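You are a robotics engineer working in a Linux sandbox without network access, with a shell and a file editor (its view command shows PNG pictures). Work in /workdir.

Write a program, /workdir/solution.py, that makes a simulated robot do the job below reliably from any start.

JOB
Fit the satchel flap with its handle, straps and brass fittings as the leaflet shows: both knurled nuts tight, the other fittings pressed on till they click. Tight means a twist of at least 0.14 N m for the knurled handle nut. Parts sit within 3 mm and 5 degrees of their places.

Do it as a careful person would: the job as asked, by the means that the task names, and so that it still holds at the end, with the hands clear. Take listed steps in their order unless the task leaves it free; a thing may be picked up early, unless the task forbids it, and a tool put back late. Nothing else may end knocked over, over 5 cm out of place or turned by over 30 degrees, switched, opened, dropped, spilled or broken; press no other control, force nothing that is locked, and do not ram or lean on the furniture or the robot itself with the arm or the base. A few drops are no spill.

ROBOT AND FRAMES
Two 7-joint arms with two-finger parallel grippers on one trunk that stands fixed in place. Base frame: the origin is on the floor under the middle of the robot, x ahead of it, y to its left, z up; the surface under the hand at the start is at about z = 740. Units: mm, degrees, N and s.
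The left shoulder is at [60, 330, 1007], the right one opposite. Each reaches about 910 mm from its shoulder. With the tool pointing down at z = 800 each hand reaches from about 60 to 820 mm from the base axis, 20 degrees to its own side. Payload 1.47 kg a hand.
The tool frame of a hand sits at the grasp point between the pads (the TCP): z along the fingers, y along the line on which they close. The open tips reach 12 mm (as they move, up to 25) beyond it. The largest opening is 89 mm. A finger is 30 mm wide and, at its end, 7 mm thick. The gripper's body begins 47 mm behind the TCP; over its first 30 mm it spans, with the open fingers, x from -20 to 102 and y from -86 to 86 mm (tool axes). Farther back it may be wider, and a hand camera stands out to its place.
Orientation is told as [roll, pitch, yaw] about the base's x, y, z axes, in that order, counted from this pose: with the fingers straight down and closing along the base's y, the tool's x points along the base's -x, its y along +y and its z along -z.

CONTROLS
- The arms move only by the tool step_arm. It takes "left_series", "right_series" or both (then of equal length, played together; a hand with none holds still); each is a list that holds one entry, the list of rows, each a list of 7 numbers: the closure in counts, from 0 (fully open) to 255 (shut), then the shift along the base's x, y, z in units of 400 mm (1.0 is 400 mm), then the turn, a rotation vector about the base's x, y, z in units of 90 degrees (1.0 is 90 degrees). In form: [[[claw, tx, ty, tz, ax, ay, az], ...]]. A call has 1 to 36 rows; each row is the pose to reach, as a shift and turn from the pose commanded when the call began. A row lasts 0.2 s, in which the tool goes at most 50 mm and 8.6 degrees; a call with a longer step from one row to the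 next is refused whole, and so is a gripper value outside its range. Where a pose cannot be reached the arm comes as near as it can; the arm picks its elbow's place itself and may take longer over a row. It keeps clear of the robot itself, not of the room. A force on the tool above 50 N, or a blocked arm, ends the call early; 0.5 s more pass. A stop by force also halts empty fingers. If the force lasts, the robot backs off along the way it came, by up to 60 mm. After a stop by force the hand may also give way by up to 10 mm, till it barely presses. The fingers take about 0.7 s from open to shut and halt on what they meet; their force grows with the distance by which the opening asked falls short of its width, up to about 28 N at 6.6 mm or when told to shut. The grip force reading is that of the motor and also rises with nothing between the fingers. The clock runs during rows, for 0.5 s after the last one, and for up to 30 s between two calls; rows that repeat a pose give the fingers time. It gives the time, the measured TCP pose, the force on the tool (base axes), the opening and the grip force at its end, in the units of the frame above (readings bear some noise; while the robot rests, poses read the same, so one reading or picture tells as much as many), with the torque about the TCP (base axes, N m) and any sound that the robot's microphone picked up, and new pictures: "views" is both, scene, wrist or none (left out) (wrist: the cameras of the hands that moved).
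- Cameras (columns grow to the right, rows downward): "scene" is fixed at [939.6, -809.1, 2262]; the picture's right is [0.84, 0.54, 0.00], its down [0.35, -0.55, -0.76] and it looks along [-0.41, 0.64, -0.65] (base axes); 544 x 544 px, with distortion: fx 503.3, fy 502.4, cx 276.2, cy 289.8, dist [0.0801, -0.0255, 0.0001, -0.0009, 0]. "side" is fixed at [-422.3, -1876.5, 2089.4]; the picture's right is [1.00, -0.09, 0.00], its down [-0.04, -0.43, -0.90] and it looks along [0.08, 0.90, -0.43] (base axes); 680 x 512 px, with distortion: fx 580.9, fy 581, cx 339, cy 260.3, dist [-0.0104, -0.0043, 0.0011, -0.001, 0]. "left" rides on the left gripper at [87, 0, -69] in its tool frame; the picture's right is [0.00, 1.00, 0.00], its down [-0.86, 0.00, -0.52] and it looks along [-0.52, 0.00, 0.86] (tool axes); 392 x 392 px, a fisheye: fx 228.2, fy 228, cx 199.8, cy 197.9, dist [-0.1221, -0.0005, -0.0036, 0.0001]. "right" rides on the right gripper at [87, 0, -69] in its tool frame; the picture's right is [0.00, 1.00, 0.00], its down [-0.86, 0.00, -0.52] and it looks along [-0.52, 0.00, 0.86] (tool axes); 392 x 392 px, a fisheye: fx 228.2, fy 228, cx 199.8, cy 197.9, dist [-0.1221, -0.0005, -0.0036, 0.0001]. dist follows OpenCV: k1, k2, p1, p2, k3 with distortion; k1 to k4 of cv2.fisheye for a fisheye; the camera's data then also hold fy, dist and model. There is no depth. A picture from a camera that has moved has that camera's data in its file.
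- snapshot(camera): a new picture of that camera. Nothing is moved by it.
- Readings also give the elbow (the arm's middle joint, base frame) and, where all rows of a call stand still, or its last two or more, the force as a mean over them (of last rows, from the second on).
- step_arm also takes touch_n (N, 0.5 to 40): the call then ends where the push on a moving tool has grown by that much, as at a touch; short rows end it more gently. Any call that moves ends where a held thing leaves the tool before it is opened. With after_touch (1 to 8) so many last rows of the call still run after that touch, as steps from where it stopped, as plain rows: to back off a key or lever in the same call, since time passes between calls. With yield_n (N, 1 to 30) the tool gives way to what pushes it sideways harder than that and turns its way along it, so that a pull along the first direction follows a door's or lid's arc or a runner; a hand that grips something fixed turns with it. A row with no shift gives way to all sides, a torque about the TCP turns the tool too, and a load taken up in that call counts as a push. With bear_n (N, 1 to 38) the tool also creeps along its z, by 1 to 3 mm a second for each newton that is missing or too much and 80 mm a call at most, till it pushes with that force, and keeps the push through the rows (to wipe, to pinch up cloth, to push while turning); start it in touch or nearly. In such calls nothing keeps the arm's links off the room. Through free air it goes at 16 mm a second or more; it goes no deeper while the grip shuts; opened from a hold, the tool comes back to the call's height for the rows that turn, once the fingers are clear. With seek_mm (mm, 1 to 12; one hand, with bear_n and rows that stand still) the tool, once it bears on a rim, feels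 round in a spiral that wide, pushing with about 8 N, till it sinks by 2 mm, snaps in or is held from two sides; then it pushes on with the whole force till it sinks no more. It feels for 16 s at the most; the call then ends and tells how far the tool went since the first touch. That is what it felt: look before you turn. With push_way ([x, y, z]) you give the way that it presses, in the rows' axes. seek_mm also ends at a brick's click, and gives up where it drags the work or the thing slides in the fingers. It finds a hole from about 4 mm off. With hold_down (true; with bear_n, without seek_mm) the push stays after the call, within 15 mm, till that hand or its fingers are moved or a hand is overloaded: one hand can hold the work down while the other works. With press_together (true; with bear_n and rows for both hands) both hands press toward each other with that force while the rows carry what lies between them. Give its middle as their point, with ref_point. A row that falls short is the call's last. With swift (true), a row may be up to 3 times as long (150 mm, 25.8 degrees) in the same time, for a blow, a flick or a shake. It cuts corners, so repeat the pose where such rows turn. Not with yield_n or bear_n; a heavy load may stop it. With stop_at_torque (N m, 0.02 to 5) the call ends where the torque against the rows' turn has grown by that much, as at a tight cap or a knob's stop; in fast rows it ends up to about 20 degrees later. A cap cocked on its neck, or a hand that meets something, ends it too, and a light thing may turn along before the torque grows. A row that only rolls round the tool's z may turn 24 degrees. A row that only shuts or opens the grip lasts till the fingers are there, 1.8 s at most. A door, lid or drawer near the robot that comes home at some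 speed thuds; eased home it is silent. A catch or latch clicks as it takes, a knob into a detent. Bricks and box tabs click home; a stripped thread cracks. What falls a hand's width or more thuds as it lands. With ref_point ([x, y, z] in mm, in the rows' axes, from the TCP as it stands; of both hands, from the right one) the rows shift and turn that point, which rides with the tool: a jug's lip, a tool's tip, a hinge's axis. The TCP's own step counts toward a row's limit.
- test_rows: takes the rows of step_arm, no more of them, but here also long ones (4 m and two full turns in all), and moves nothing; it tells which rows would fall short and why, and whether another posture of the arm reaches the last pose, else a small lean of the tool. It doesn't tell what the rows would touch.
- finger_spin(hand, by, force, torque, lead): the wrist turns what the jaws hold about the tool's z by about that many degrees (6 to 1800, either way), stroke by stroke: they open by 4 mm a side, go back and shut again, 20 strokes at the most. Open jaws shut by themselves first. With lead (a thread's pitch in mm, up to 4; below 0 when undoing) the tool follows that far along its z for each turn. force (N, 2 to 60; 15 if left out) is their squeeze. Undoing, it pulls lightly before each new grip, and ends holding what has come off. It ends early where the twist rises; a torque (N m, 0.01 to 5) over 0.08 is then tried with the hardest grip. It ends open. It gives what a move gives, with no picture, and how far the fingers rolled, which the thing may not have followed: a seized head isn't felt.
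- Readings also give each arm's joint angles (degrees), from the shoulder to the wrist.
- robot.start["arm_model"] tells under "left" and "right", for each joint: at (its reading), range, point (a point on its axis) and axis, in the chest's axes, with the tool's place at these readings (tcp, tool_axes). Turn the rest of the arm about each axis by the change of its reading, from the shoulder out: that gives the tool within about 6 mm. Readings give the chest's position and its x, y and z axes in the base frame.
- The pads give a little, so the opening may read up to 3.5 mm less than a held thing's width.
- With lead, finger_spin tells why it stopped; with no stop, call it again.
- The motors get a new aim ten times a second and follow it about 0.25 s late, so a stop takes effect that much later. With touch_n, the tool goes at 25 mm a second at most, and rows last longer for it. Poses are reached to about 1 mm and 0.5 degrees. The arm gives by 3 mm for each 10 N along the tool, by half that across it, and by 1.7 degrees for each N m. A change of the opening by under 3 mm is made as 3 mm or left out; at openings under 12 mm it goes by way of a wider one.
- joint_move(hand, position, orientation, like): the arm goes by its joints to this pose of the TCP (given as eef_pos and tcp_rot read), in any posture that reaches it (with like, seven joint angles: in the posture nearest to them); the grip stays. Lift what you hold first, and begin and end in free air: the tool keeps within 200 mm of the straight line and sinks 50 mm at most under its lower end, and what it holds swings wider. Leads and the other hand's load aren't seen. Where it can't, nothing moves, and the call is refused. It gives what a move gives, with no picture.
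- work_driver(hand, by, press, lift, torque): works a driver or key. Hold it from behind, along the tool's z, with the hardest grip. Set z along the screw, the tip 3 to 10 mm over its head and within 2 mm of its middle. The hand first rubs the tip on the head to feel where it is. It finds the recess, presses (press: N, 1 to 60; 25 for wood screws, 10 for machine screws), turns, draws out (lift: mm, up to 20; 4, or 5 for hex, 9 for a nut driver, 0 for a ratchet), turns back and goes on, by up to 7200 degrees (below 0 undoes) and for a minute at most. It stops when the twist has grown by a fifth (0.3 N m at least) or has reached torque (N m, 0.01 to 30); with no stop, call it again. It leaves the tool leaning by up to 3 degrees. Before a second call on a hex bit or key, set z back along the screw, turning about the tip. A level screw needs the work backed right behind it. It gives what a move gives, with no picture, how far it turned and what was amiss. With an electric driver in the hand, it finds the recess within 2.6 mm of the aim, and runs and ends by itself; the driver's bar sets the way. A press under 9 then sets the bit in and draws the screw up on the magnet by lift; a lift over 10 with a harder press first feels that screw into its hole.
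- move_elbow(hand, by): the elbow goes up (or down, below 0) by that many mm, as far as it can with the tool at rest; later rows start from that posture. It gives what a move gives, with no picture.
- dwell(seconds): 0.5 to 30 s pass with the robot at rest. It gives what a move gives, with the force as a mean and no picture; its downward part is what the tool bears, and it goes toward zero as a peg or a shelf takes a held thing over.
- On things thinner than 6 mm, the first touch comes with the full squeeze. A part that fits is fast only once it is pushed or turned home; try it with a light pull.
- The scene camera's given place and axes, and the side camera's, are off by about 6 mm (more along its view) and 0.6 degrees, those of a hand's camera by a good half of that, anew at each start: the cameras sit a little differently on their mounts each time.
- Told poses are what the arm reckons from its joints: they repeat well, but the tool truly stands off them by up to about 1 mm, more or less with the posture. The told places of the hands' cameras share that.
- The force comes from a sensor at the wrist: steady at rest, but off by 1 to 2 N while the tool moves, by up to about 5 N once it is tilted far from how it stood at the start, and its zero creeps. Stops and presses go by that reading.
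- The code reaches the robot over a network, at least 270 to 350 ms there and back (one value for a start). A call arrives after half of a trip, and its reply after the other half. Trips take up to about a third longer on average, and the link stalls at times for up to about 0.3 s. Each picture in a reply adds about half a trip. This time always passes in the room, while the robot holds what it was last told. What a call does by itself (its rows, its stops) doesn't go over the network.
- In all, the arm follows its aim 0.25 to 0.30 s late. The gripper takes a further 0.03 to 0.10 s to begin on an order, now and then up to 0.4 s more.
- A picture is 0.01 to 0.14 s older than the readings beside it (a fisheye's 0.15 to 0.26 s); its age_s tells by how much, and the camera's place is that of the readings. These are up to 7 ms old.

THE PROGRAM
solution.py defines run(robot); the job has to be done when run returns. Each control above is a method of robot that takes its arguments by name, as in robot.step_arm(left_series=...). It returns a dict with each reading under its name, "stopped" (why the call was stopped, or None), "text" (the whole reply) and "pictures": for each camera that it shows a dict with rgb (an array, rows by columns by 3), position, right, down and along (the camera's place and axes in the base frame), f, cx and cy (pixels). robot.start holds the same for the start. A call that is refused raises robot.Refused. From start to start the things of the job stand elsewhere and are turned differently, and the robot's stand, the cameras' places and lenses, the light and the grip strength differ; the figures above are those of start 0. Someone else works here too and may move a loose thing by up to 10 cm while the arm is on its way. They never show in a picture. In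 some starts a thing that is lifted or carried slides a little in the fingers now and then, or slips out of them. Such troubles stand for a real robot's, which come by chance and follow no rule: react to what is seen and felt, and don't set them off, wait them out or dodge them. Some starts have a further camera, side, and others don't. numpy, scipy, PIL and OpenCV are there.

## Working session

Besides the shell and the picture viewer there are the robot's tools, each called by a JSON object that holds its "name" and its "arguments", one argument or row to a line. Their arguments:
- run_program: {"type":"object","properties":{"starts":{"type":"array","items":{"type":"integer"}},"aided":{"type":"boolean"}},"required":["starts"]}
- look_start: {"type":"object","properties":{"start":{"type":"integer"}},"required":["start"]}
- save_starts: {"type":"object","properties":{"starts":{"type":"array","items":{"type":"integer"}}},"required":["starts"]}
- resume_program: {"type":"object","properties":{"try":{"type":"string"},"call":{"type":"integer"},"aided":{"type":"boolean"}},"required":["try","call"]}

Start 0 reads:
time: 0.0
left_eef_pos: [456.7, 449.4, 995.2]
left_tcp_rot: [0.0, 0.0, 0.0]
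left_ft_force: [0.0, 0.0, 0.0]
left_wrist_torque: [0.0, 0.0, 0.0]
left_gripper_width: 88.9
left_gripper_force: 0.0
left_joint angles: [-83.7, -24.5, 58.4, 123.7, 21.9, 71.1, 144.8]
left_elbow: [94.0, 228.8, 1285.0]
right_eef_pos: [460.7, -44.3, 983.0]
right_tcp_rot: [0.0, 0.0, 0.0]
right_ft_force: [0.0, 0.0, 0.0]
right_wrist_torque: [0.0, 0.0, 0.0]
right_gripper_width: 88.9
right_gripper_force: 0.2
right_joint angles: [20.9, 3.8, 15.0, 109.9, -1.1, 66.4, -143.7]
right_elbow: [120.9, -292.1, 1295.9]
chest position: [0.0, 0.0, 1007.0]
chest axes: [[1.0, -0.0002, 0.0], [0.0002, 1.0, 0.0], [0.0, 0.0, 1.0]]
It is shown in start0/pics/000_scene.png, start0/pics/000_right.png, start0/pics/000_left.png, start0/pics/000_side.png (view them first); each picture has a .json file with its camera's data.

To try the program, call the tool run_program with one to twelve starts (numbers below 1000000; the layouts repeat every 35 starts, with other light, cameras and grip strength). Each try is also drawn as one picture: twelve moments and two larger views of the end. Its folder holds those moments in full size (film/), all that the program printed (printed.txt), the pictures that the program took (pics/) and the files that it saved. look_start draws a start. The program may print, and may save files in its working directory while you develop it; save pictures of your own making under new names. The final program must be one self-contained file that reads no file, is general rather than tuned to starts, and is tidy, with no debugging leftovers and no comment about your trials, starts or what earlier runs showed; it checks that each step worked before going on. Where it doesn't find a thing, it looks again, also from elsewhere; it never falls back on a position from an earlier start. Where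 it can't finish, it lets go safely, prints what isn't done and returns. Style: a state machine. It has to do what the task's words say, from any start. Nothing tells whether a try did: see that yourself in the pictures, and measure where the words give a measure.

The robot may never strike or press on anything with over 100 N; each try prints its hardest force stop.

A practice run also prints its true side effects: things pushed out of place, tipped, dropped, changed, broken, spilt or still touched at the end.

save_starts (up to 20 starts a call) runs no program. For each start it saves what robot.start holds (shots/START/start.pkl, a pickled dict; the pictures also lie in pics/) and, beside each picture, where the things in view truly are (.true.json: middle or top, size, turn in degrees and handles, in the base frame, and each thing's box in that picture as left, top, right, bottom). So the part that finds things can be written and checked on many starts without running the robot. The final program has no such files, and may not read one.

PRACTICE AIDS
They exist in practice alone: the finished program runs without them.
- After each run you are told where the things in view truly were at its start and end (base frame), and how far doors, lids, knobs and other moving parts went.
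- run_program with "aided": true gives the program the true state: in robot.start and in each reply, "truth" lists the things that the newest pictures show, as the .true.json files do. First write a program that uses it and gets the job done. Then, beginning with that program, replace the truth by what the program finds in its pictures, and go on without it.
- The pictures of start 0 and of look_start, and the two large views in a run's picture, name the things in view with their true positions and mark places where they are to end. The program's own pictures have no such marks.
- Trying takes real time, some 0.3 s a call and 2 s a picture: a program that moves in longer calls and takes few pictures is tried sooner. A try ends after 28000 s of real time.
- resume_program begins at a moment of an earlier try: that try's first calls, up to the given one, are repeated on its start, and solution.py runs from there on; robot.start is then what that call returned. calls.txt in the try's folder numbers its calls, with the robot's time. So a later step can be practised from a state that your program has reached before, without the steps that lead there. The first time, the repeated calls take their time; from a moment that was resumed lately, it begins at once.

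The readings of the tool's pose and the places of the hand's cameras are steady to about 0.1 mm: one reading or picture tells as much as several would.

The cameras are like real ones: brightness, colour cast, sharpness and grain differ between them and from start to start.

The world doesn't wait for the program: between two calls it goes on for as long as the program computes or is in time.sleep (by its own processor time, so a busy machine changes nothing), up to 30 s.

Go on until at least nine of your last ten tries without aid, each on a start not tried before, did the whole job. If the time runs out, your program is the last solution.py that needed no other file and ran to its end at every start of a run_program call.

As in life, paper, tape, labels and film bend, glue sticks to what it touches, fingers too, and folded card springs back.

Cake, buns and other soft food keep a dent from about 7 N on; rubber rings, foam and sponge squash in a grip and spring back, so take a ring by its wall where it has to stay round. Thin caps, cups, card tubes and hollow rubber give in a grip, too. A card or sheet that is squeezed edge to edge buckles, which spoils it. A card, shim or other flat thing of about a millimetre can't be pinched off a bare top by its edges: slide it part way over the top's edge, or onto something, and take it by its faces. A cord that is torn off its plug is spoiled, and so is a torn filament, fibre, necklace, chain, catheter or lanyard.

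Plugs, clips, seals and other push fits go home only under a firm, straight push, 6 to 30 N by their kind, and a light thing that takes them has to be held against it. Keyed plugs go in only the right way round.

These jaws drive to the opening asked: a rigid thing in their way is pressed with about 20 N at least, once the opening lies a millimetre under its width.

```bash
cd /workdir; ls -laR . | head -50; nproc; free -g; python3 -c "import cv2, scipy, numpy; print(cv2.__version__, scipy.__version__, numpy.__version__)"; python3 --version
```

```text
.:
total 16
drwxr-xr-x  4 agent agent 4096 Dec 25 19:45 .
drwxr-xr-x 22 root  root  4096 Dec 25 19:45 ..
drwxr-xr-x  2 agent agent 4096 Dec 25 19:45 pics
drwxr-xr-x  3 agent agent 4096 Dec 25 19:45 start0

./pics:
total 8
drwxr-xr-x 2 agent agent 4096 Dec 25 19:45 .
drwxr-xr-x 4 agent agent 4096 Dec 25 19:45 ..

./start0:
total 12
drwxr-xr-x 3 agent agent 4096 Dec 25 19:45 .
drwxr-xr-x 4 agent agent 4096 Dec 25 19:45 ..
drwxr-xr-x 2 agent agent 4096 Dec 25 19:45 pics

./start0/pics:
total 1236
drwxr-xr-x 2 agent agent   4096 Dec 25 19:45 .
drwxr-xr-x 3 agent agent   4096 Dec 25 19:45 ..
-rw-r--r-- 1 agent agent    268 Jan  1  1970 000_left.json
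-rw-r--r-- 1 agent agent 195490 Jan  1  1970 000_left.png
-rw-r--r-- 1 agent agent    271 Jan  1  1970 000_right.json
-rw-r--r-- 1 agent agent 213870 Jan  1  1970 000_right.png
-rw-r--r-- 1 agent agent    275 Jan  1  1970 000_scene.json
-rw-r--r-- 1 agent agent 397779 Jan  1  1970 000_scene.png
-rw-r--r-- 1 agent agent    278 Jan  1  1970 000_side.json
-rw-r--r-- 1 agent agent 422080 Jan  1  1970 000_side.png
2
               total        used        free      shared  buff/cache   available
Mem:               3           0           3           0           0           3
Swap:              0           0           0
4.12.0 1.16.1 2.3.5
Python 3.13.15
```

View /workdir/start0/pics/000_scene.png

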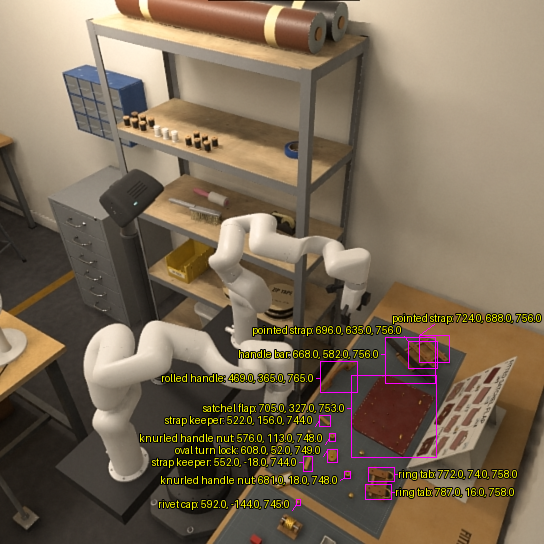

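View /workdir/start0/pics/000_right.png

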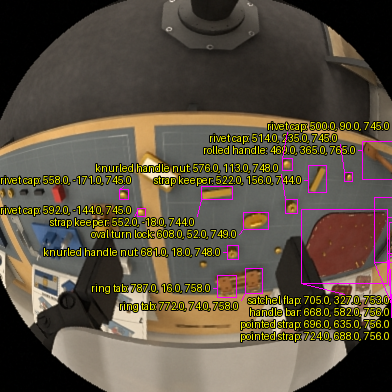

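View /workdir/start0/pics/000_left.png

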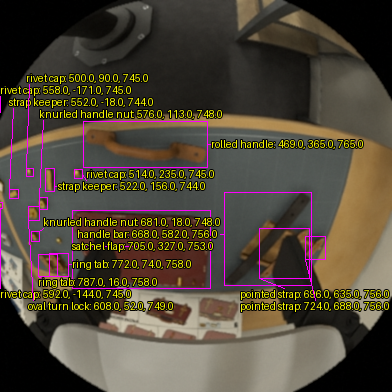

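View /workdir/start0/pics/000_side.png

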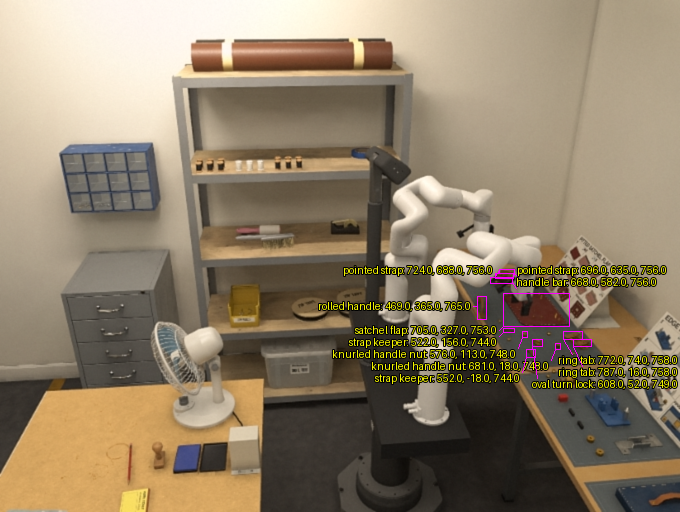

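{"name": "save_starts", "arguments": {
  "starts": [0,1,2,3,4,5,6,7,8,9,10,11,12,13,14,15,16,17,18,19]
}}

```text
shots/0: start.pkl, pics/000_scene.true.json, pics/000_right.true.json, pics/000_left.true.json, pics/000_side.true.json
shots/1: start.pkl, pics/000_scene.true.json, pics/000_right.true.json, pics/000_left.true.json, pics/000_side.true.json
shots/2: start.pkl, pics/000_scene.true.json, pics/000_right.true.json, pics/000_left.true.json, pics/000_side.true.json
shots/3: start.pkl, pics/000_scene.true.json, pics/000_right.true.json, pics/000_left.true.json, pics/000_side.true.json
shots/4: start.pkl, pics/000_scene.true.json, pics/000_right.true.json, pics/000_left.true.json, pics/000_side.true.json
shots/5: start.pkl, pics/000_scene.true.json, pics/000_right.true.json, pics/000_left.true.json, pics/000_side.true.json
shots/6: start.pkl, pics/000_scene.true.json, pics/000_right.true.json, pics/000_left.true.json, pics/000_side.true.json
shots/7: start.pkl, pics/000_scene.true.json, pics/000_right.true.json, pics/000_left.true.json, pics/000_side.true.json
shots/8: start.pkl, pics/000_scene.true.json, pics/000_right.true.json, pics/000_left.true.json, pics/000_side.true.json
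shots/9: start.pkl, pics/000_scene.true.json, pics/000_right.true.json, pics/000_left.true.json, pics/000_side.true.json
shots/10: start.pkl, pics/000_scene.true.json, pics/000_right.true.json, pics/000_left.true.json, pics/000_side.true.json
shots/11: start.pkl, pics/000_scene.true.json, pics/000_right.true.json, pics/000_left.true.json, pics/000_side.true.json
shots/12: start.pkl, pics/000_scene.true.json, pics/000_right.true.json, pics/000_left.true.json, pics/000_side.true.json
shots/13: start.pkl, pics/000_scene.true.json, pics/000_right.true.json, pics/000_left.true.json, pics/000_side.true.json
shots/14: start.pkl, pics/000_scene.true.json, pics/000_right.true.json, pics/000_left.true.json, pics/000_side.true.json
shots/15: start.pkl, pics/000_scene.true.json, pics/000_right.true.json, pics/000_left.true.json, pics/000_side.true.json
shots/16: start.pkl, pics/000_scene.true.json, pics/000_right.true.json, pics/000_left.true.json, pics/000_side.true.json
shots/17: start.pkl, pics/000_scene.true.json, pics/000_right.true.json, pics/000_left.true.json, pics/000_side.true.json
shots/18: start.pkl, pics/000_scene.true.json, pics/000_right.true.json, pics/000_left.true.json, pics/000_side.true.json
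shots/19: start.pkl, pics/000_scene.true.json, pics/000_right.true.json, pics/000_left.true.json, pics/000_side.true.json
```

```bash
cd /workdir; cat start0/pics/*.json; ls -R shots | head -40
```

```text
{"position": [369.7, 448.5, 1064.9], "right": [0.001, 1.0, 0.0], "down": [0.8553, -0.0009, 0.5182], "along": [0.5182, -0.0005, -0.8552], "f": 228.2, "cx": 199.8, "cy": 197.9, "fy": 228.0, "dist": [-0.1221, -0.0005, -0.0036, 0.0001], "model": "fisheye", "age_s": 0.155}{"position": [374.5, -43.3, 1053.2], "right": [0.0006, 1.0, 0.0005], "down": [0.8553, -0.0008, 0.5182], "along": [0.5182, 0.0001, -0.8553], "f": 228.2, "cx": 199.8, "cy": 197.9, "fy": 228.0, "dist": [-0.1221, -0.0005, -0.0036, 0.0001], "model": "fisheye", "age_s": 0.209}{"position": [939.6, -809.1, 2262.0], "right": [0.8432, 0.5376, 0.0], "down": [0.3503, -0.5494, -0.7586], "along": [-0.4078, 0.6396, -0.6516], "f": 503.3, "cx": 276.2, "cy": 289.8, "fy": 502.4, "dist": [0.0801, -0.0255, 0.0001, -0.0009, 0], "model": "radial", "age_s": 0.104}{"position": [-422.3, -1876.5, 2089.4], "right": [0.9956, -0.0939, 0.0], "down": [-0.0405, -0.4295, -0.9021], "along": [0.0847, 0.8982, -0.4315], "f": 580.9, "cx": 339.0, "cy": 260.3, "fy": 581.0, "dist": [-0.0104, -0.0043, 0.0011, -0.001, 0], "model": "radial", "age_s": 0.051}shots:
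0
1
10
11
12
13
14
15
16
17
18
19
2
3
4
5
6
7
8
9

shots/0:
pics
start.pkl

shots/0/pics:
000_left.json
000_left.png
000_left.true.json
000_right.json
000_right.png
000_right.true.json
000_scene.json
000_scene.png
000_scene.true.json
000_side.json
000_side.png
000_side.true.json
```

```bash
cd /workdir; cat shots/0/pics/000_right.true.json; echo; python3 -c "
import pickle
d=pickle.load(open('shots/0/start.pkl','rb'))
for k,v in d.items():
    if k=='pictures':
        for c,p in v.items(): print(c,{a:(b.shape if a=='rgb' else b) for a,b in p.items()})
    else: print(k,':',v)
"
```

```text
{"time_s": 0.0, "things": [{"name": "satchel flap", "centre": [705.0, 327.0, 753.0], "size": [290.0, 210.0, 25.0], "yaw": -92.0, "tilt": 0, "foot_top_z": [740.0, 765.0], "box": [301, 209, 387, 283]}, {"name": "handle bar", "centre": [668.0, 582.0, 756.0], "size": [262.0, 28.0, 4.0], "yaw": -27.0, "tilt": 0, "foot_top_z": [754.0, 758.0], "box": [374, 197, 413, 262]}, {"name": "pointed strap", "centre": [696.0, 635.0, 756.0], "size": [22.0, 156.0, 4.0], "yaw": -117.0, "tilt": 0, "foot_top_z": [754.0, 758.0], "box": [387, 217, 409, 253]}, {"name": "pointed strap", "centre": [724.0, 688.0, 756.0], "size": [22.0, 156.0, 4.0], "yaw": -117.0, "tilt": 0, "foot_top_z": [754.0, 758.0], "box": [389, 222, 410, 256]}, {"name": "ring tab", "centre": [772.0, 74.0, 758.0], "size": [82.0, 32.0, 9.0], "yaw": 15.0, "tilt": 0, "foot_top_z": [754.0, 763.0], "box": [245, 268, 262, 293]}, {"name": "ring tab", "centre": [787.0, 16.0, 758.0], "size": [82.0, 32.0, 9.0], "yaw": 15.0, "tilt": 0, "foot_top_z": [754.0, 763.0], "box": [217, 275, 236, 297]}, {"name": "rolled handle", "centre": [469.0, 365.0, 765.0], "size": [200.0, 24.0, 54.0], "yaw": 77.0, "tilt": 0, "foot_top_z": [738.0, 791.0], "box": [362, 141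, 400, 179]}, {"name": "knurled handle nut", "centre": [681.0, 18.0, 748.0], "size": [19.0, 19.0, 16.0], "yaw": -6.0, "tilt": 0, "foot_top_z": [740.0, 756.0], "box": [227, 245, 238, 259]}, {"name": "strap keeper", "centre": [522.0, 156.0, 744.0], "size": [46.0, 12.0, 9.0], "yaw": -16.0, "tilt": 0, "foot_top_z": [740.0, 749.0], "box": [308, 165, 326, 192]}, {"name": "knurled handle nut", "centre": [576.0, 113.0, 748.0], "size": [19.0, 19.0, 16.0], "yaw": -29.0, "tilt": 0, "foot_top_z": [740.0, 756.0], "box": [285, 199, 297, 213]}, {"name": "strap keeper", "centre": [552.0, -18.0, 744.0], "size": [46.0, 12.0, 9.0], "yaw": 101.0, "tilt": 0, "foot_top_z": [740.0, 749.0], "box": [201, 186, 232, 199]}, {"name": "rivet cap", "centre": [592.0, -144.0, 745.0], "size": [14.0, 14.0, 10.0], "yaw": -18.0, "tilt": 0, "foot_top_z": [740.0, 750.0], "box": [137, 208, 145, 216]}, {"name": "rivet cap", "centre": [514.0, 235.0, 745.0], "size": [14.0, 14.0, 10.0], "yaw": -162.0, "tilt": 0, "foot_top_z": [740.0, 750.0], "box": [344, 172, 352, 181]}, {"name": "rivet cap", "centre": [558.0, -171.0, 745.0], "size": [14.0, 14.0, 10.0], "yaw": 103.0, "tilt": 0, "foot_top_z": [740.0, 750.0], "box": [119, 189, 128, 199]}, {"name": "rivet cap", "centre": [500.0, 90.0, 745.0], "size": [14.0, 14.0, 10.0], "yaw": 18.0, "tilt": 0, "foot_top_z": [740.0, 750.0], "box": [282, 158, 292, 170]}, {"name": "oval turn lock", "centre": [608.0, 52.0, 749.0], "size": [44.0, 30.0, 19.0], "yaw": 110.0, "tilt": 0, "foot_top_z": [740.0, 759.0], "box": [243, 212, 268, 229]}]}
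stopped : None
text : time: 0.0
left_eef_pos: [456.7, 449.4, 995.2]
left_tcp_rot: [0.0, 0.0, 0.0]
left_ft_force: [0.0, 0.0, 0.0]
left_wrist_torque: [0.0, 0.0, 0.0]
left_gripper_width: 88.9
left_gripper_force: 0.0
left_joint angles: [-83.7, -24.5, 58.4, 123.7, 21.9, 71.1, 144.8]
left_elbow: [94.0, 228.8, 1285.0]
right_eef_pos: [460.7, -44.3, 983.0]
right_tcp_rot: [0.0, 0.0, 0.0]
right_ft_force: [0.0, 0.0, 0.0]
right_wrist_torque: [0.0, 0.0, 0.0]
right_gripper_width: 88.9
right_gripper_force: 0.2
right_joint angles: [20.9, 3.8, 15.0, 109.9, -1.1, 66.4, -143.7]
right_elbow: [120.9, -292.1, 1295.9]
chest position: [0.0, 0.0, 1007.0]
chest axes: [[1.0, -0.0002, 0.0], [0.0002, 1.0, 0.0], [0.0, 0.0, 1.0]]
time : 0.0
left_eef_pos : [456.7, 449.4, 995.2]
left_tcp_rot : [0.0, 0.0, 0.0]
left_ft_force : [0.0, 0.0, 0.0]
left_wrist_torque : [0.0, 0.0, 0.0]
left_gripper_width : 88.9
left_gripper_force : 0.0
left_joint angles : [-83.7, -24.5, 58.4, 123.7, 21.9, 71.1, 144.8]
left_elbow : [94.0, 228.8, 1285.0]
right_eef_pos : [460.7, -44.3, 983.0]
right_tcp_rot : [0.0, 0.0, 0.0]
right_ft_force : [0.0, 0.0, 0.0]
right_wrist_torque : [0.0, 0.0, 0.0]
right_gripper_width : 88.9
right_gripper_force : 0.2
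right_joint angles : [20.9, 3.8, 15.0, 109.9, -1.1, 66.4, -143.7]
right_elbow : [120.9, -292.1, 1295.9]
chest position : [0.0, 0.0, 1007.0]
chest axes : [[1.0, -0.0002, 0.0], [0.0002, 1.0, 0.0], [0.0, 0.0, 1.0]]
scene {'position': array([ 939.6, -809.1, 2262. ]), 'right': array([0.8432, 0.5376, 0.    ]), 'down': array([ 0.3503, -0.5494, -0.7586]), 'along': array([-0.4078,  0.6396, -0.6516]), 'f': 503.3, 'cx': 276.2, 'cy': 289.8, 'fy': 502.4, 'dist': array([ 0.0801, -0.0255,  0.0001, -0.0009,  0.    ]), 'model': 'radial', 'age_s': 0.104, 'rgb': (544, 544, 3)}
right {'position': array([ 374.5,  -43.3, 1053.2]), 'right': array([6.e-04, 1.e+00, 5.e-04]), 'down': array([ 8.553e-01, -8.000e-04,  5.182e-01]), 'along': array([ 5.182e-01,  1.000e-04, -8.553e-01]), 'f': 228.2, 'cx': 199.8, 'cy': 197.9, 'fy': 228.0, 'dist': array([-1.221e-01, -5.000e-04, -3.600e-03,  1.000e-04]), 'model': 'fisheye', 'age_s': 0.209, 'rgb': (392, 392, 3)}
left {'position': array([ 369.7,  448.5, 1064.9]), 'right': array([0.001, 1.   , 0.   ]), 'down': array([ 0.8553, -0.0009,  0.5182]), 'along': array([ 5.182e-01, -5.000e-04, -8.552e-01]), 'f': 228.2, 'cx': 199.8, 'cy': 197.9, 'fy': 228.0, 'dist': array([-1.221e-01, -5.000e-04, -3.600e-03,  1.000e-04]), 'model': 'fisheye', 'age_s': 0.155, 'rgb': (392, 392, 3)}
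side {'position': array([ -422.3, -1876.5,  2089.4]), 'right': array([ 0.9956, -0.0939,  0.    ]), 'down': array([-0.0405, -0.4295, -0.9021]), 'along': array([ 0.0847,  0.8982, -0.4315]), 'f': 580.9, 'cx': 339.0, 'cy': 260.3, 'fy': 581.0, 'dist': array([-0.0104, -0.0043,  0.0011, -0.001 ,  0.    ]), 'model': 'radial', 'age_s': 0.051, 'rgb': (512, 680, 3)}
arm_model : {'left': {'at': [-83.68, -24.48, 58.39, 123.67, 21.93, 71.1, 144.81], 'range': [[-175.0, 175.0], [-116.0, 118.0], [-175.0, 175.0], [-3.0, 181.0], [-175.0, 175.0], [-95.0, 178.0], [-175.0, 175.0]], 'point': [[60.0, 330.0, 0.0], [60.0, 330.0, 0.0], [46.6, 209.3, 266.7], [93.8, 229.3, 278.1], [394.4, 405.7, 235.2], [394.4, 405.7, 235.2], [456.6, 449.4, 138.2]], 'axis': [[0.0, 0.0, -1.0], [-0.9939, 0.1101, 0.0], [0.0456, 0.4118, -0.9101], [-0.4356, 0.8281, 0.3529], [-0.7735, -0.5449, 0.3238], [-0.576, 0.8174, -0.0005], [-0.0003, 0.0004, 1.0]], 'slides': [False, False, False, False, False, False, False], 'tcp': [456.6, 449.4, -11.6], 'tool_axes': [[-1.0, 0.0004, -0.0003], [0.0004, 1.0, -0.0004], [0.0003, -0.0004, -1.0]]}, 'right': {'at': [20.92, 3.83, 15.0, 109.91, -1.08, 66.37, -143.67], 'range': [[-175.0, 175.0], [-116.0, 118.0], [-175.0, 175.0], [-3.0, 181.0], [-175.0, 175.0], [-95.0, 178.0], [-175.0, 175.0]], 'point': [[60.0, -330.0, 0.0], [60.0, -330.0, 0.0], [78.3, -323.0, 292.3], [120.7, -292.3, 289.0], [399.4, -89.2, 222.8], [399.4, -89.2, 222.8], [460.7, -44.1, 125.8]], 'axis': [[0.0, 0.0, 1.0], [-0.3571, 0.9341, 0.0], [0.0624, 0.0239, 0.9978], [-0.5861, 0.81, 0.0173], [0.7383, 0.5428, -0.4005], [-0.5924, 0.8057, -0.0001], [0.0003, 0.0001, -1.0]], 'slides': [False, False, False, False, False, False, False], 'tcp': [460.7, -44.1, -24.0], 'tool_axes': [[-1.0, 0.0002, -0.0003], [0.0002, 1.0, 0.0001], [0.0003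, 0.0001, -1.0]]}}
```

```bash
cd /workdir; python3 -c "
from PIL import Image
im=Image.open('shots/0/pics/000_scene.png').crop((270,300,544,544)).resize((1096,976),Image.LANCZOS); im.save('/tmp/a.png')
im=Image.open('shots/0/pics/000_left.png').resize((1176,1176),Image.LANCZOS); im.save('/tmp/b.png')
im=Image.open('shots/0/pics/000_right.png').resize((1176,1176),Image.LANCZOS); im.save('/tmp/c.png')
"
```

```text
(no output)
```

View /tmp/a.png

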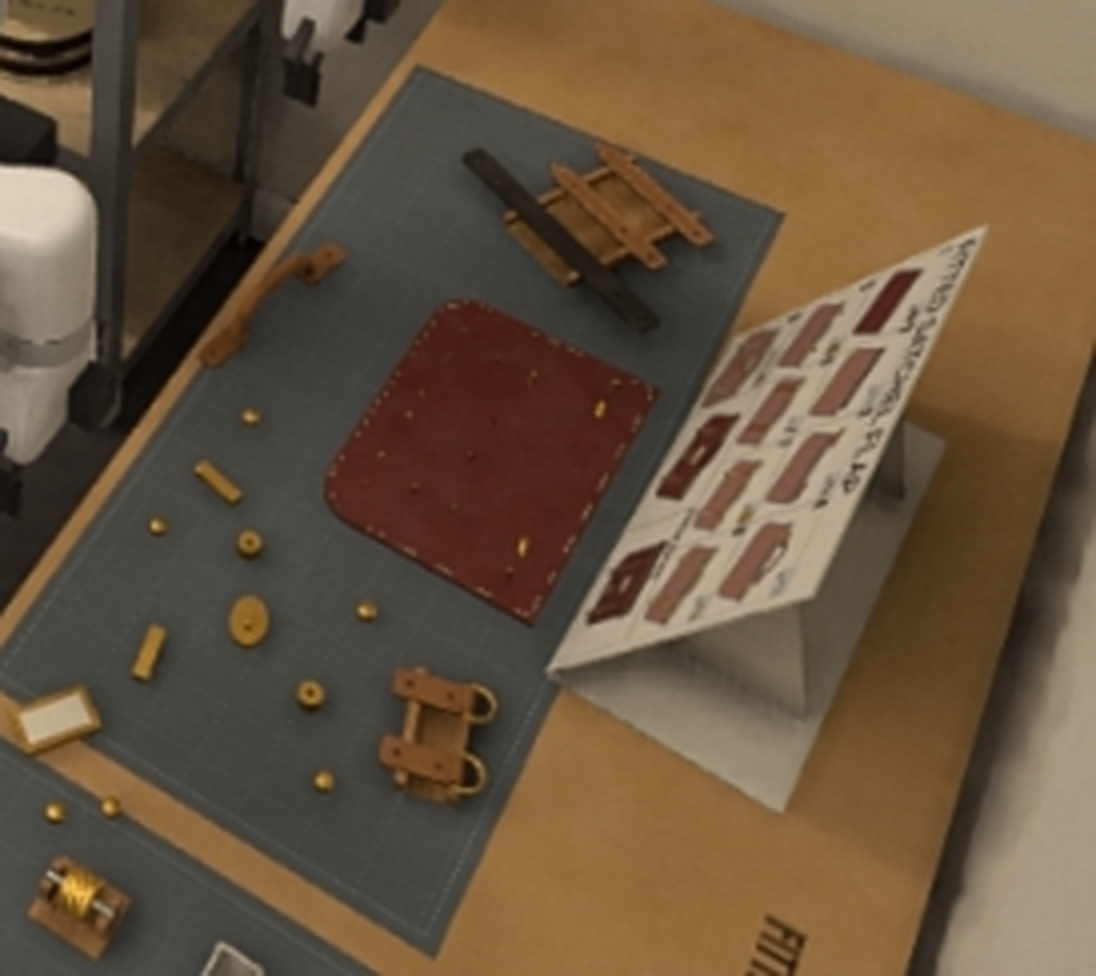

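View /tmp/b.png

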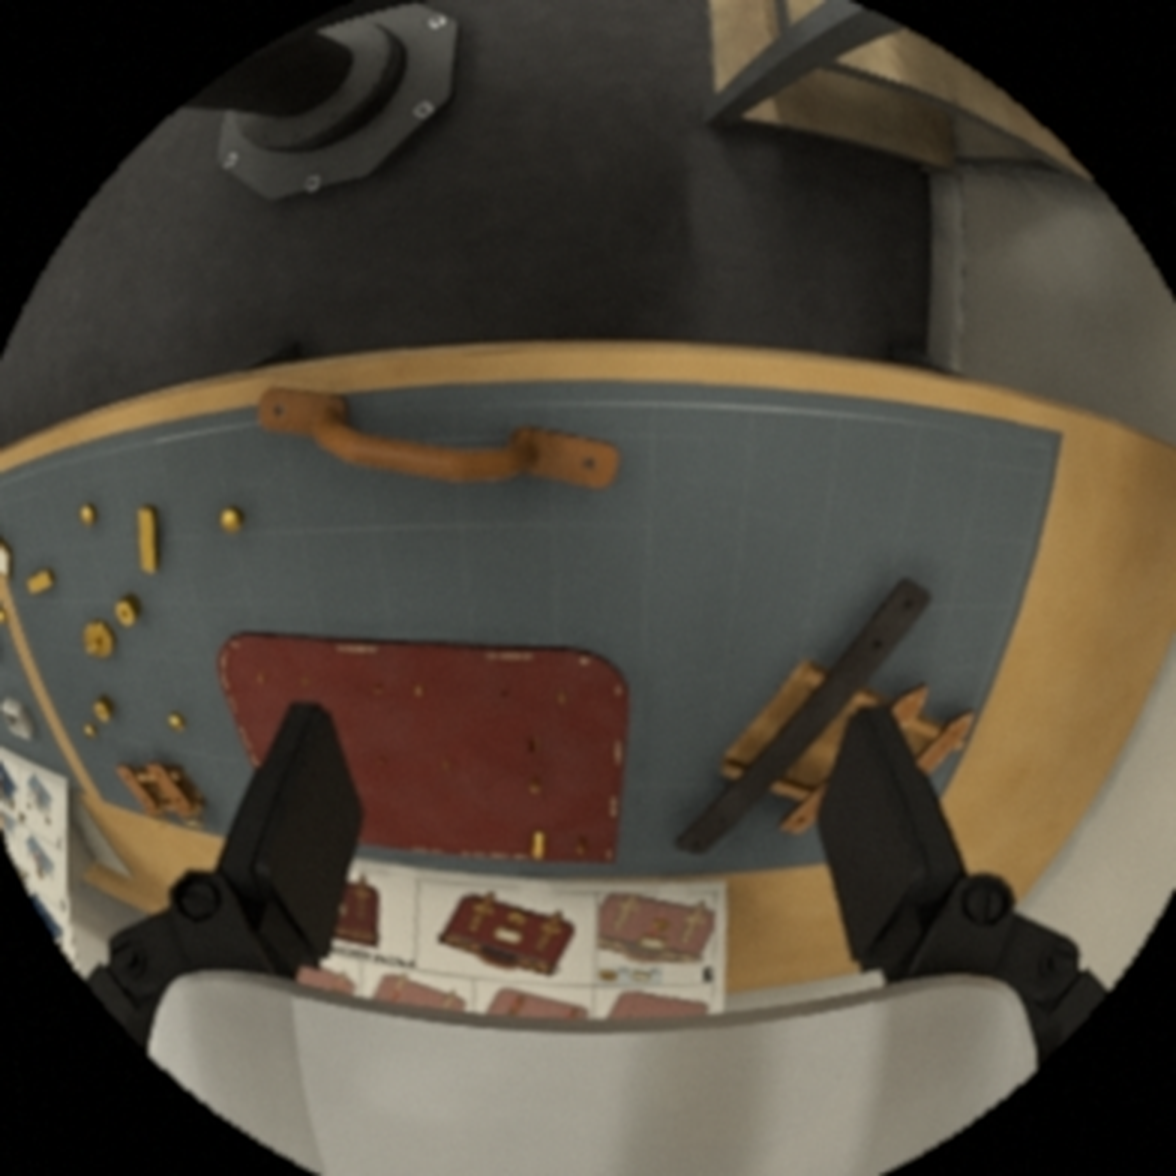

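View /tmp/c.png

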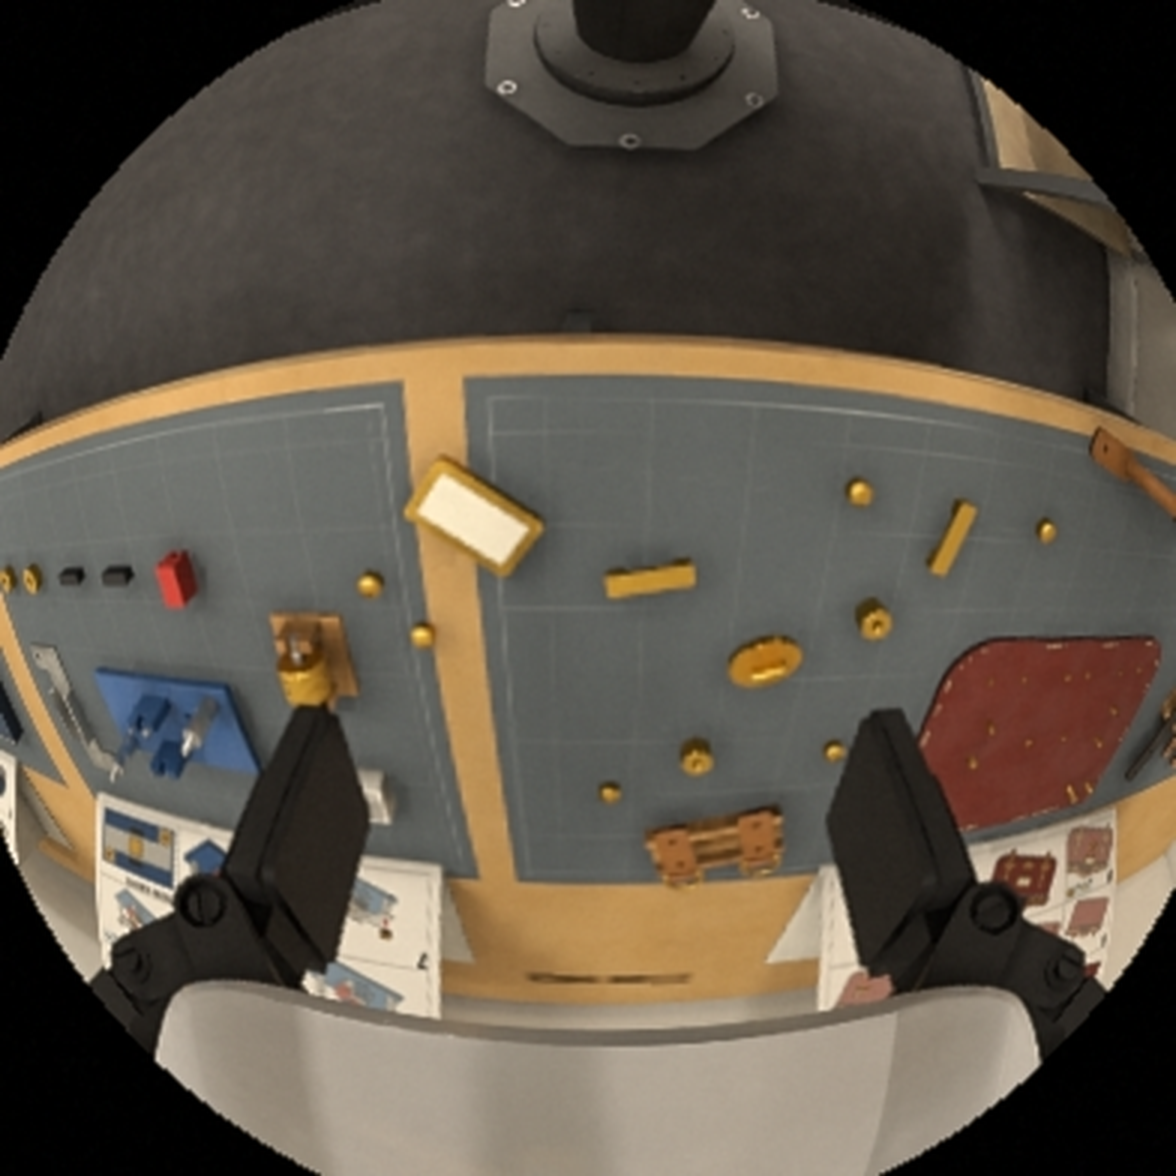

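```bash
cd /workdir; cat > /tmp/lst.py <<'E'
import json,glob,sys,pickle
for s in map(int,sys.argv[1:]):
    seen={}
    for f in glob.glob(f'shots/{s}/pics/*.true.json'):
        for t in json.load(open(f))['things']:
            seen[(t['name'],tuple(t['centre']))]=t
    d=pickle.load(open(f'shots/{s}/start.pkl','rb'))
    print('---',s,d['left_eef_pos'],d['right_eef_pos'],d['chest position'],list(d['pictures']))
    for k in sorted(seen):
        t=seen[k]; print('  ',t['name'],t['centre'],t['size'],t['yaw'],t['tilt'],t['foot_top_z'],{a:b for a,b in t.items() if a not in('name','centre','size','yaw','tilt','foot_top_z','box')})
E
python3 /tmp/lst.py 0 1 2 3
```

```text
--- 0 [456.7, 449.4, 995.2] [460.7, -44.3, 983.0] [0.0, 0.0, 1007.0] ['scene', 'right', 'left', 'side']
   handle bar [668.0, 582.0, 756.0] [262.0, 28.0, 4.0] -27.0 0 [754.0, 758.0] {}
   knurled handle nut [576.0, 113.0, 748.0] [19.0, 19.0, 16.0] -29.0 0 [740.0, 756.0] {}
   knurled handle nut [681.0, 18.0, 748.0] [19.0, 19.0, 16.0] -6.0 0 [740.0, 756.0] {}
   oval turn lock [608.0, 52.0, 749.0] [44.0, 30.0, 19.0] 110.0 0 [740.0, 759.0] {}
   pointed strap [696.0, 635.0, 756.0] [22.0, 156.0, 4.0] -117.0 0 [754.0, 758.0] {}
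   pointed strap [724.0, 688.0, 756.0] [22.0, 156.0, 4.0] -117.0 0 [754.0, 758.0] {}
   ring tab [772.0, 74.0, 758.0] [82.0, 32.0, 9.0] 15.0 0 [754.0, 763.0] {}
   ring tab [787.0, 16.0, 758.0] [82.0, 32.0, 9.0] 15.0 0 [754.0, 763.0] {}
   rivet cap [500.0, 90.0, 745.0] [14.0, 14.0, 10.0] 18.0 0 [740.0, 750.0] {}
   rivet cap [514.0, 235.0, 745.0] [14.0, 14.0, 10.0] -162.0 0 [740.0, 750.0] {}
   rivet cap [558.0, -171.0, 745.0] [14.0, 14.0, 10.0] 103.0 0 [740.0, 750.0] {}
   rivet cap [592.0, -144.0, 745.0] [14.0, 14.0, 10.0] -18.0 0 [740.0, 750.0] {}
   rolled handle [469.0, 365.0, 765.0] [200.0, 24.0, 54.0] 77.0 0 [738.0, 791.0] {}
   satchel flap [705.0, 327.0, 753.0] [290.0, 210.0, 25.0] -92.0 0 [740.0, 765.0] {}
   strap keeper [522.0, 156.0, 744.0] [46.0, 12.0, 9.0] -16.0 0 [740.0, 749.0] {}
   strap keeper [552.0, -18.0, 744.0] [46.0, 12.0, 9.0] 101.0 0 [740.0, 749.0] {}
--- 1 [429.4, 332.8, 1029.5] [453.0, -92.8, 1039.1] [0.0, 0.0, 1006.9] ['scene', 'right', 'left', 'side']
   handle bar [636.0, 522.0, 756.0] [262.0, 28.0, 4.0] -10.0 0 [754.0, 758.0] {}
   knurled handle nut [627.0, -186.0, 748.0] [19.0, 19.0, 16.0] -162.0 0 [740.0, 756.0] {}
   knurled handle nut [877.0, -52.0, 748.0] [19.0, 19.0, 16.0] -97.0 0 [740.0, 756.0] {}
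   name card frame [552.0, -141.0, 744.0] [64.0, 38.0, 8.0] -3.0 0 [740.0, 748.0] {}
   oval turn lock [506.0, 1.0, 749.0] [44.0, 30.0, 19.0] -95.0 0 [740.0, 759.0] {}
   pointed strap [647.0, 581.0, 756.0] [22.0, 156.0, 4.0] -100.0 0 [754.0, 758.0] {}
   pointed strap [657.0, 640.0, 756.0] [22.0, 156.0, 4.0] -100.0 0 [754.0, 758.0] {}
   ring tab [716.0, 63.0, 758.0] [82.0, 32.0, 9.0] 8.0 0 [754.0, 763.0] {}
   ring tab [724.0, 3.0, 758.0] [82.0, 32.0, 9.0] 8.0 0 [754.0, 763.0] {}
   rivet cap [422.0, 129.0, 745.0] [14.0, 14.0, 10.0] 38.0 0 [740.0, 750.0] {}
   rivet cap [503.0, 161.0, 745.0] [14.0, 14.0, 10.0] 12.0 0 [740.0, 750.0] {}
   rivet cap [547.0, -212.0, 745.0] [14.0, 14.0, 10.0] 119.0 0 [740.0, 750.0] {}
   rolled handle [462.0, 321.0, 765.0] [200.0, 24.0, 54.0] 86.0 0 [738.0, 791.0] {}
   satchel flap [648.0, 294.0, 753.0] [290.0, 210.0, 25.0] -91.0 0 [740.0, 765.0] {}
   strap keeper [501.0, 127.0, 744.0] [46.0, 12.0, 9.0] -177.0 0 [740.0, 749.0] {}
   strap keeper [676.0, -114.0, 744.0] [46.0, 12.0, 9.0] 32.0 0 [740.0, 749.0] {}
--- 2 [425.4, 182.2, 1032.4] [444.1, -130.7, 1035.8] [-0.0, 0.1, 1007.0] ['scene', 'right', 'left', 'side']
   handle bar [553.0, 439.0, 756.0] [262.0, 28.0, 4.0] 1.0 0 [754.0, 758.0] {}
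   knurled handle nut [621.0, -207.0, 748.0] [19.0, 19.0, 16.0] 165.0 0 [740.0, 756.0] {}
   knurled handle nut [659.0, -148.0, 748.0] [19.0, 19.0, 16.0] 69.0 0 [740.0, 756.0] {}
   oval turn lock [457.0, -129.0, 749.0] [44.0, 30.0, 19.0] 174.0 0 [740.0, 759.0] {}
   pointed strap [551.0, 559.0, 756.0] [22.0, 156.0, 4.0] -89.0 0 [754.0, 758.0] {}
   pointed strap [552.0, 499.0, 756.0] [22.0, 156.0, 4.0] -89.0 0 [754.0, 758.0] {}
   ring tab [540.0, -77.0, 758.0] [82.0, 32.0, 9.0] -29.0 0 [754.0, 763.0] {}
   ring tab [570.0, -24.0, 758.0] [82.0, 32.0, 9.0] -29.0 0 [754.0, 763.0] {}
   rivet cap [343.0, 112.0, 745.0] [14.0, 14.0, 10.0] 119.0 0 [740.0, 750.0] {}
   rivet cap [344.0, -109.0, 745.0] [14.0, 14.0, 10.0] 89.0 0 [740.0, 750.0] {}
   rivet cap [422.0, 370.0, 745.0] [14.0, 14.0, 10.0] -83.0 0 [740.0, 750.0] {}
   rivet cap [493.0, -214.0, 745.0] [14.0, 14.0, 10.0] 56.0 0 [740.0, 750.0] {}
   rolled handle [407.0, 181.0, 765.0] [200.0, 24.0, 54.0] -83.0 0 [738.0, 791.0] {}
   satchel flap [572.0, 201.0, 753.0] [290.0, 210.0, 25.0] -82.0 0 [740.0, 765.0] {}
   strap keeper [581.0, -155.0, 744.0] [46.0, 12.0, 9.0] -93.0 0 [740.0, 749.0] {}
   strap keeper [693.0, -40.0, 744.0] [46.0, 12.0, 9.0] 132.0 0 [740.0, 749.0] {}
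--- 3 [463.1, 307.8, 1015.6] [381.5, -89.3, 1057.6] [0.1, 0.0, 1007.1] ['scene', 'right', 'left', 'side']
   handle bar [622.0, 484.0, 756.0] [262.0, 28.0, 4.0] 0.0 0 [754.0, 758.0] {}
   knurled handle nut [485.0, -160.0, 748.0] [19.0, 19.0, 16.0] -30.0 0 [740.0, 756.0] {}
   knurled handle nut [698.0, 52.0, 748.0] [19.0, 19.0, 16.0] 127.0 0 [740.0, 756.0] {}
   pointed strap [623.0, 544.0, 756.0] [22.0, 156.0, 4.0] -90.0 0 [754.0, 758.0] {}
   pointed strap [623.0, 604.0, 756.0] [22.0, 156.0, 4.0] -90.0 0 [754.0, 758.0] {}
   ring tab [669.0, -17.0, 758.0] [82.0, 32.0, 9.0] 3.0 0 [754.0, 763.0] {}
   ring tab [672.0, -77.0, 758.0] [82.0, 32.0, 9.0] 3.0 0 [754.0, 763.0] {}
   rivet cap [407.0, -27.0, 745.0] [14.0, 14.0, 10.0] 102.0 0 [740.0, 750.0] {}
   rivet cap [470.0, -86.0, 745.0] [14.0, 14.0, 10.0] -42.0 0 [740.0, 750.0] {}
   rivet cap [507.0, 145.0, 745.0] [14.0, 14.0, 10.0] 8.0 0 [740.0, 750.0] {}
   rivet cap [533.0, -55.0, 745.0] [14.0, 14.0, 10.0] 157.0 0 [740.0, 750.0] {}
   rivet cap [639.0, -183.0, 745.0] [14.0, 14.0, 10.0] -155.0 0 [740.0, 750.0] {}
   rolled handle [462.0, 349.0, 765.0] [200.0, 24.0, 54.0] 63.0 0 [738.0, 791.0] {}
   satchel flap [662.0, 236.0, 753.0] [290.0, 210.0, 25.0] -93.0 0 [740.0, 765.0] {}
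   strap keeper [549.0, -143.0, 744.0] [46.0, 12.0, 9.0] 63.0 0 [740.0, 749.0] {}
   strap keeper [695.0, -142.0, 744.0] [46.0, 12.0, 9.0] 132.0 0 [740.0, 749.0] {}
```

```bash
cd /workdir; python3 -c "
from PIL import Image
W=Image.new('RGB',(544*4,544*3))
for i in range(12):
    W.paste(Image.open(f'shots/{i}/pics/000_scene.png').resize((544,544)),(544*(i%4),544*(i//4)))
W.save('/tmp/a.png')
"
```

```text
(no output)
```

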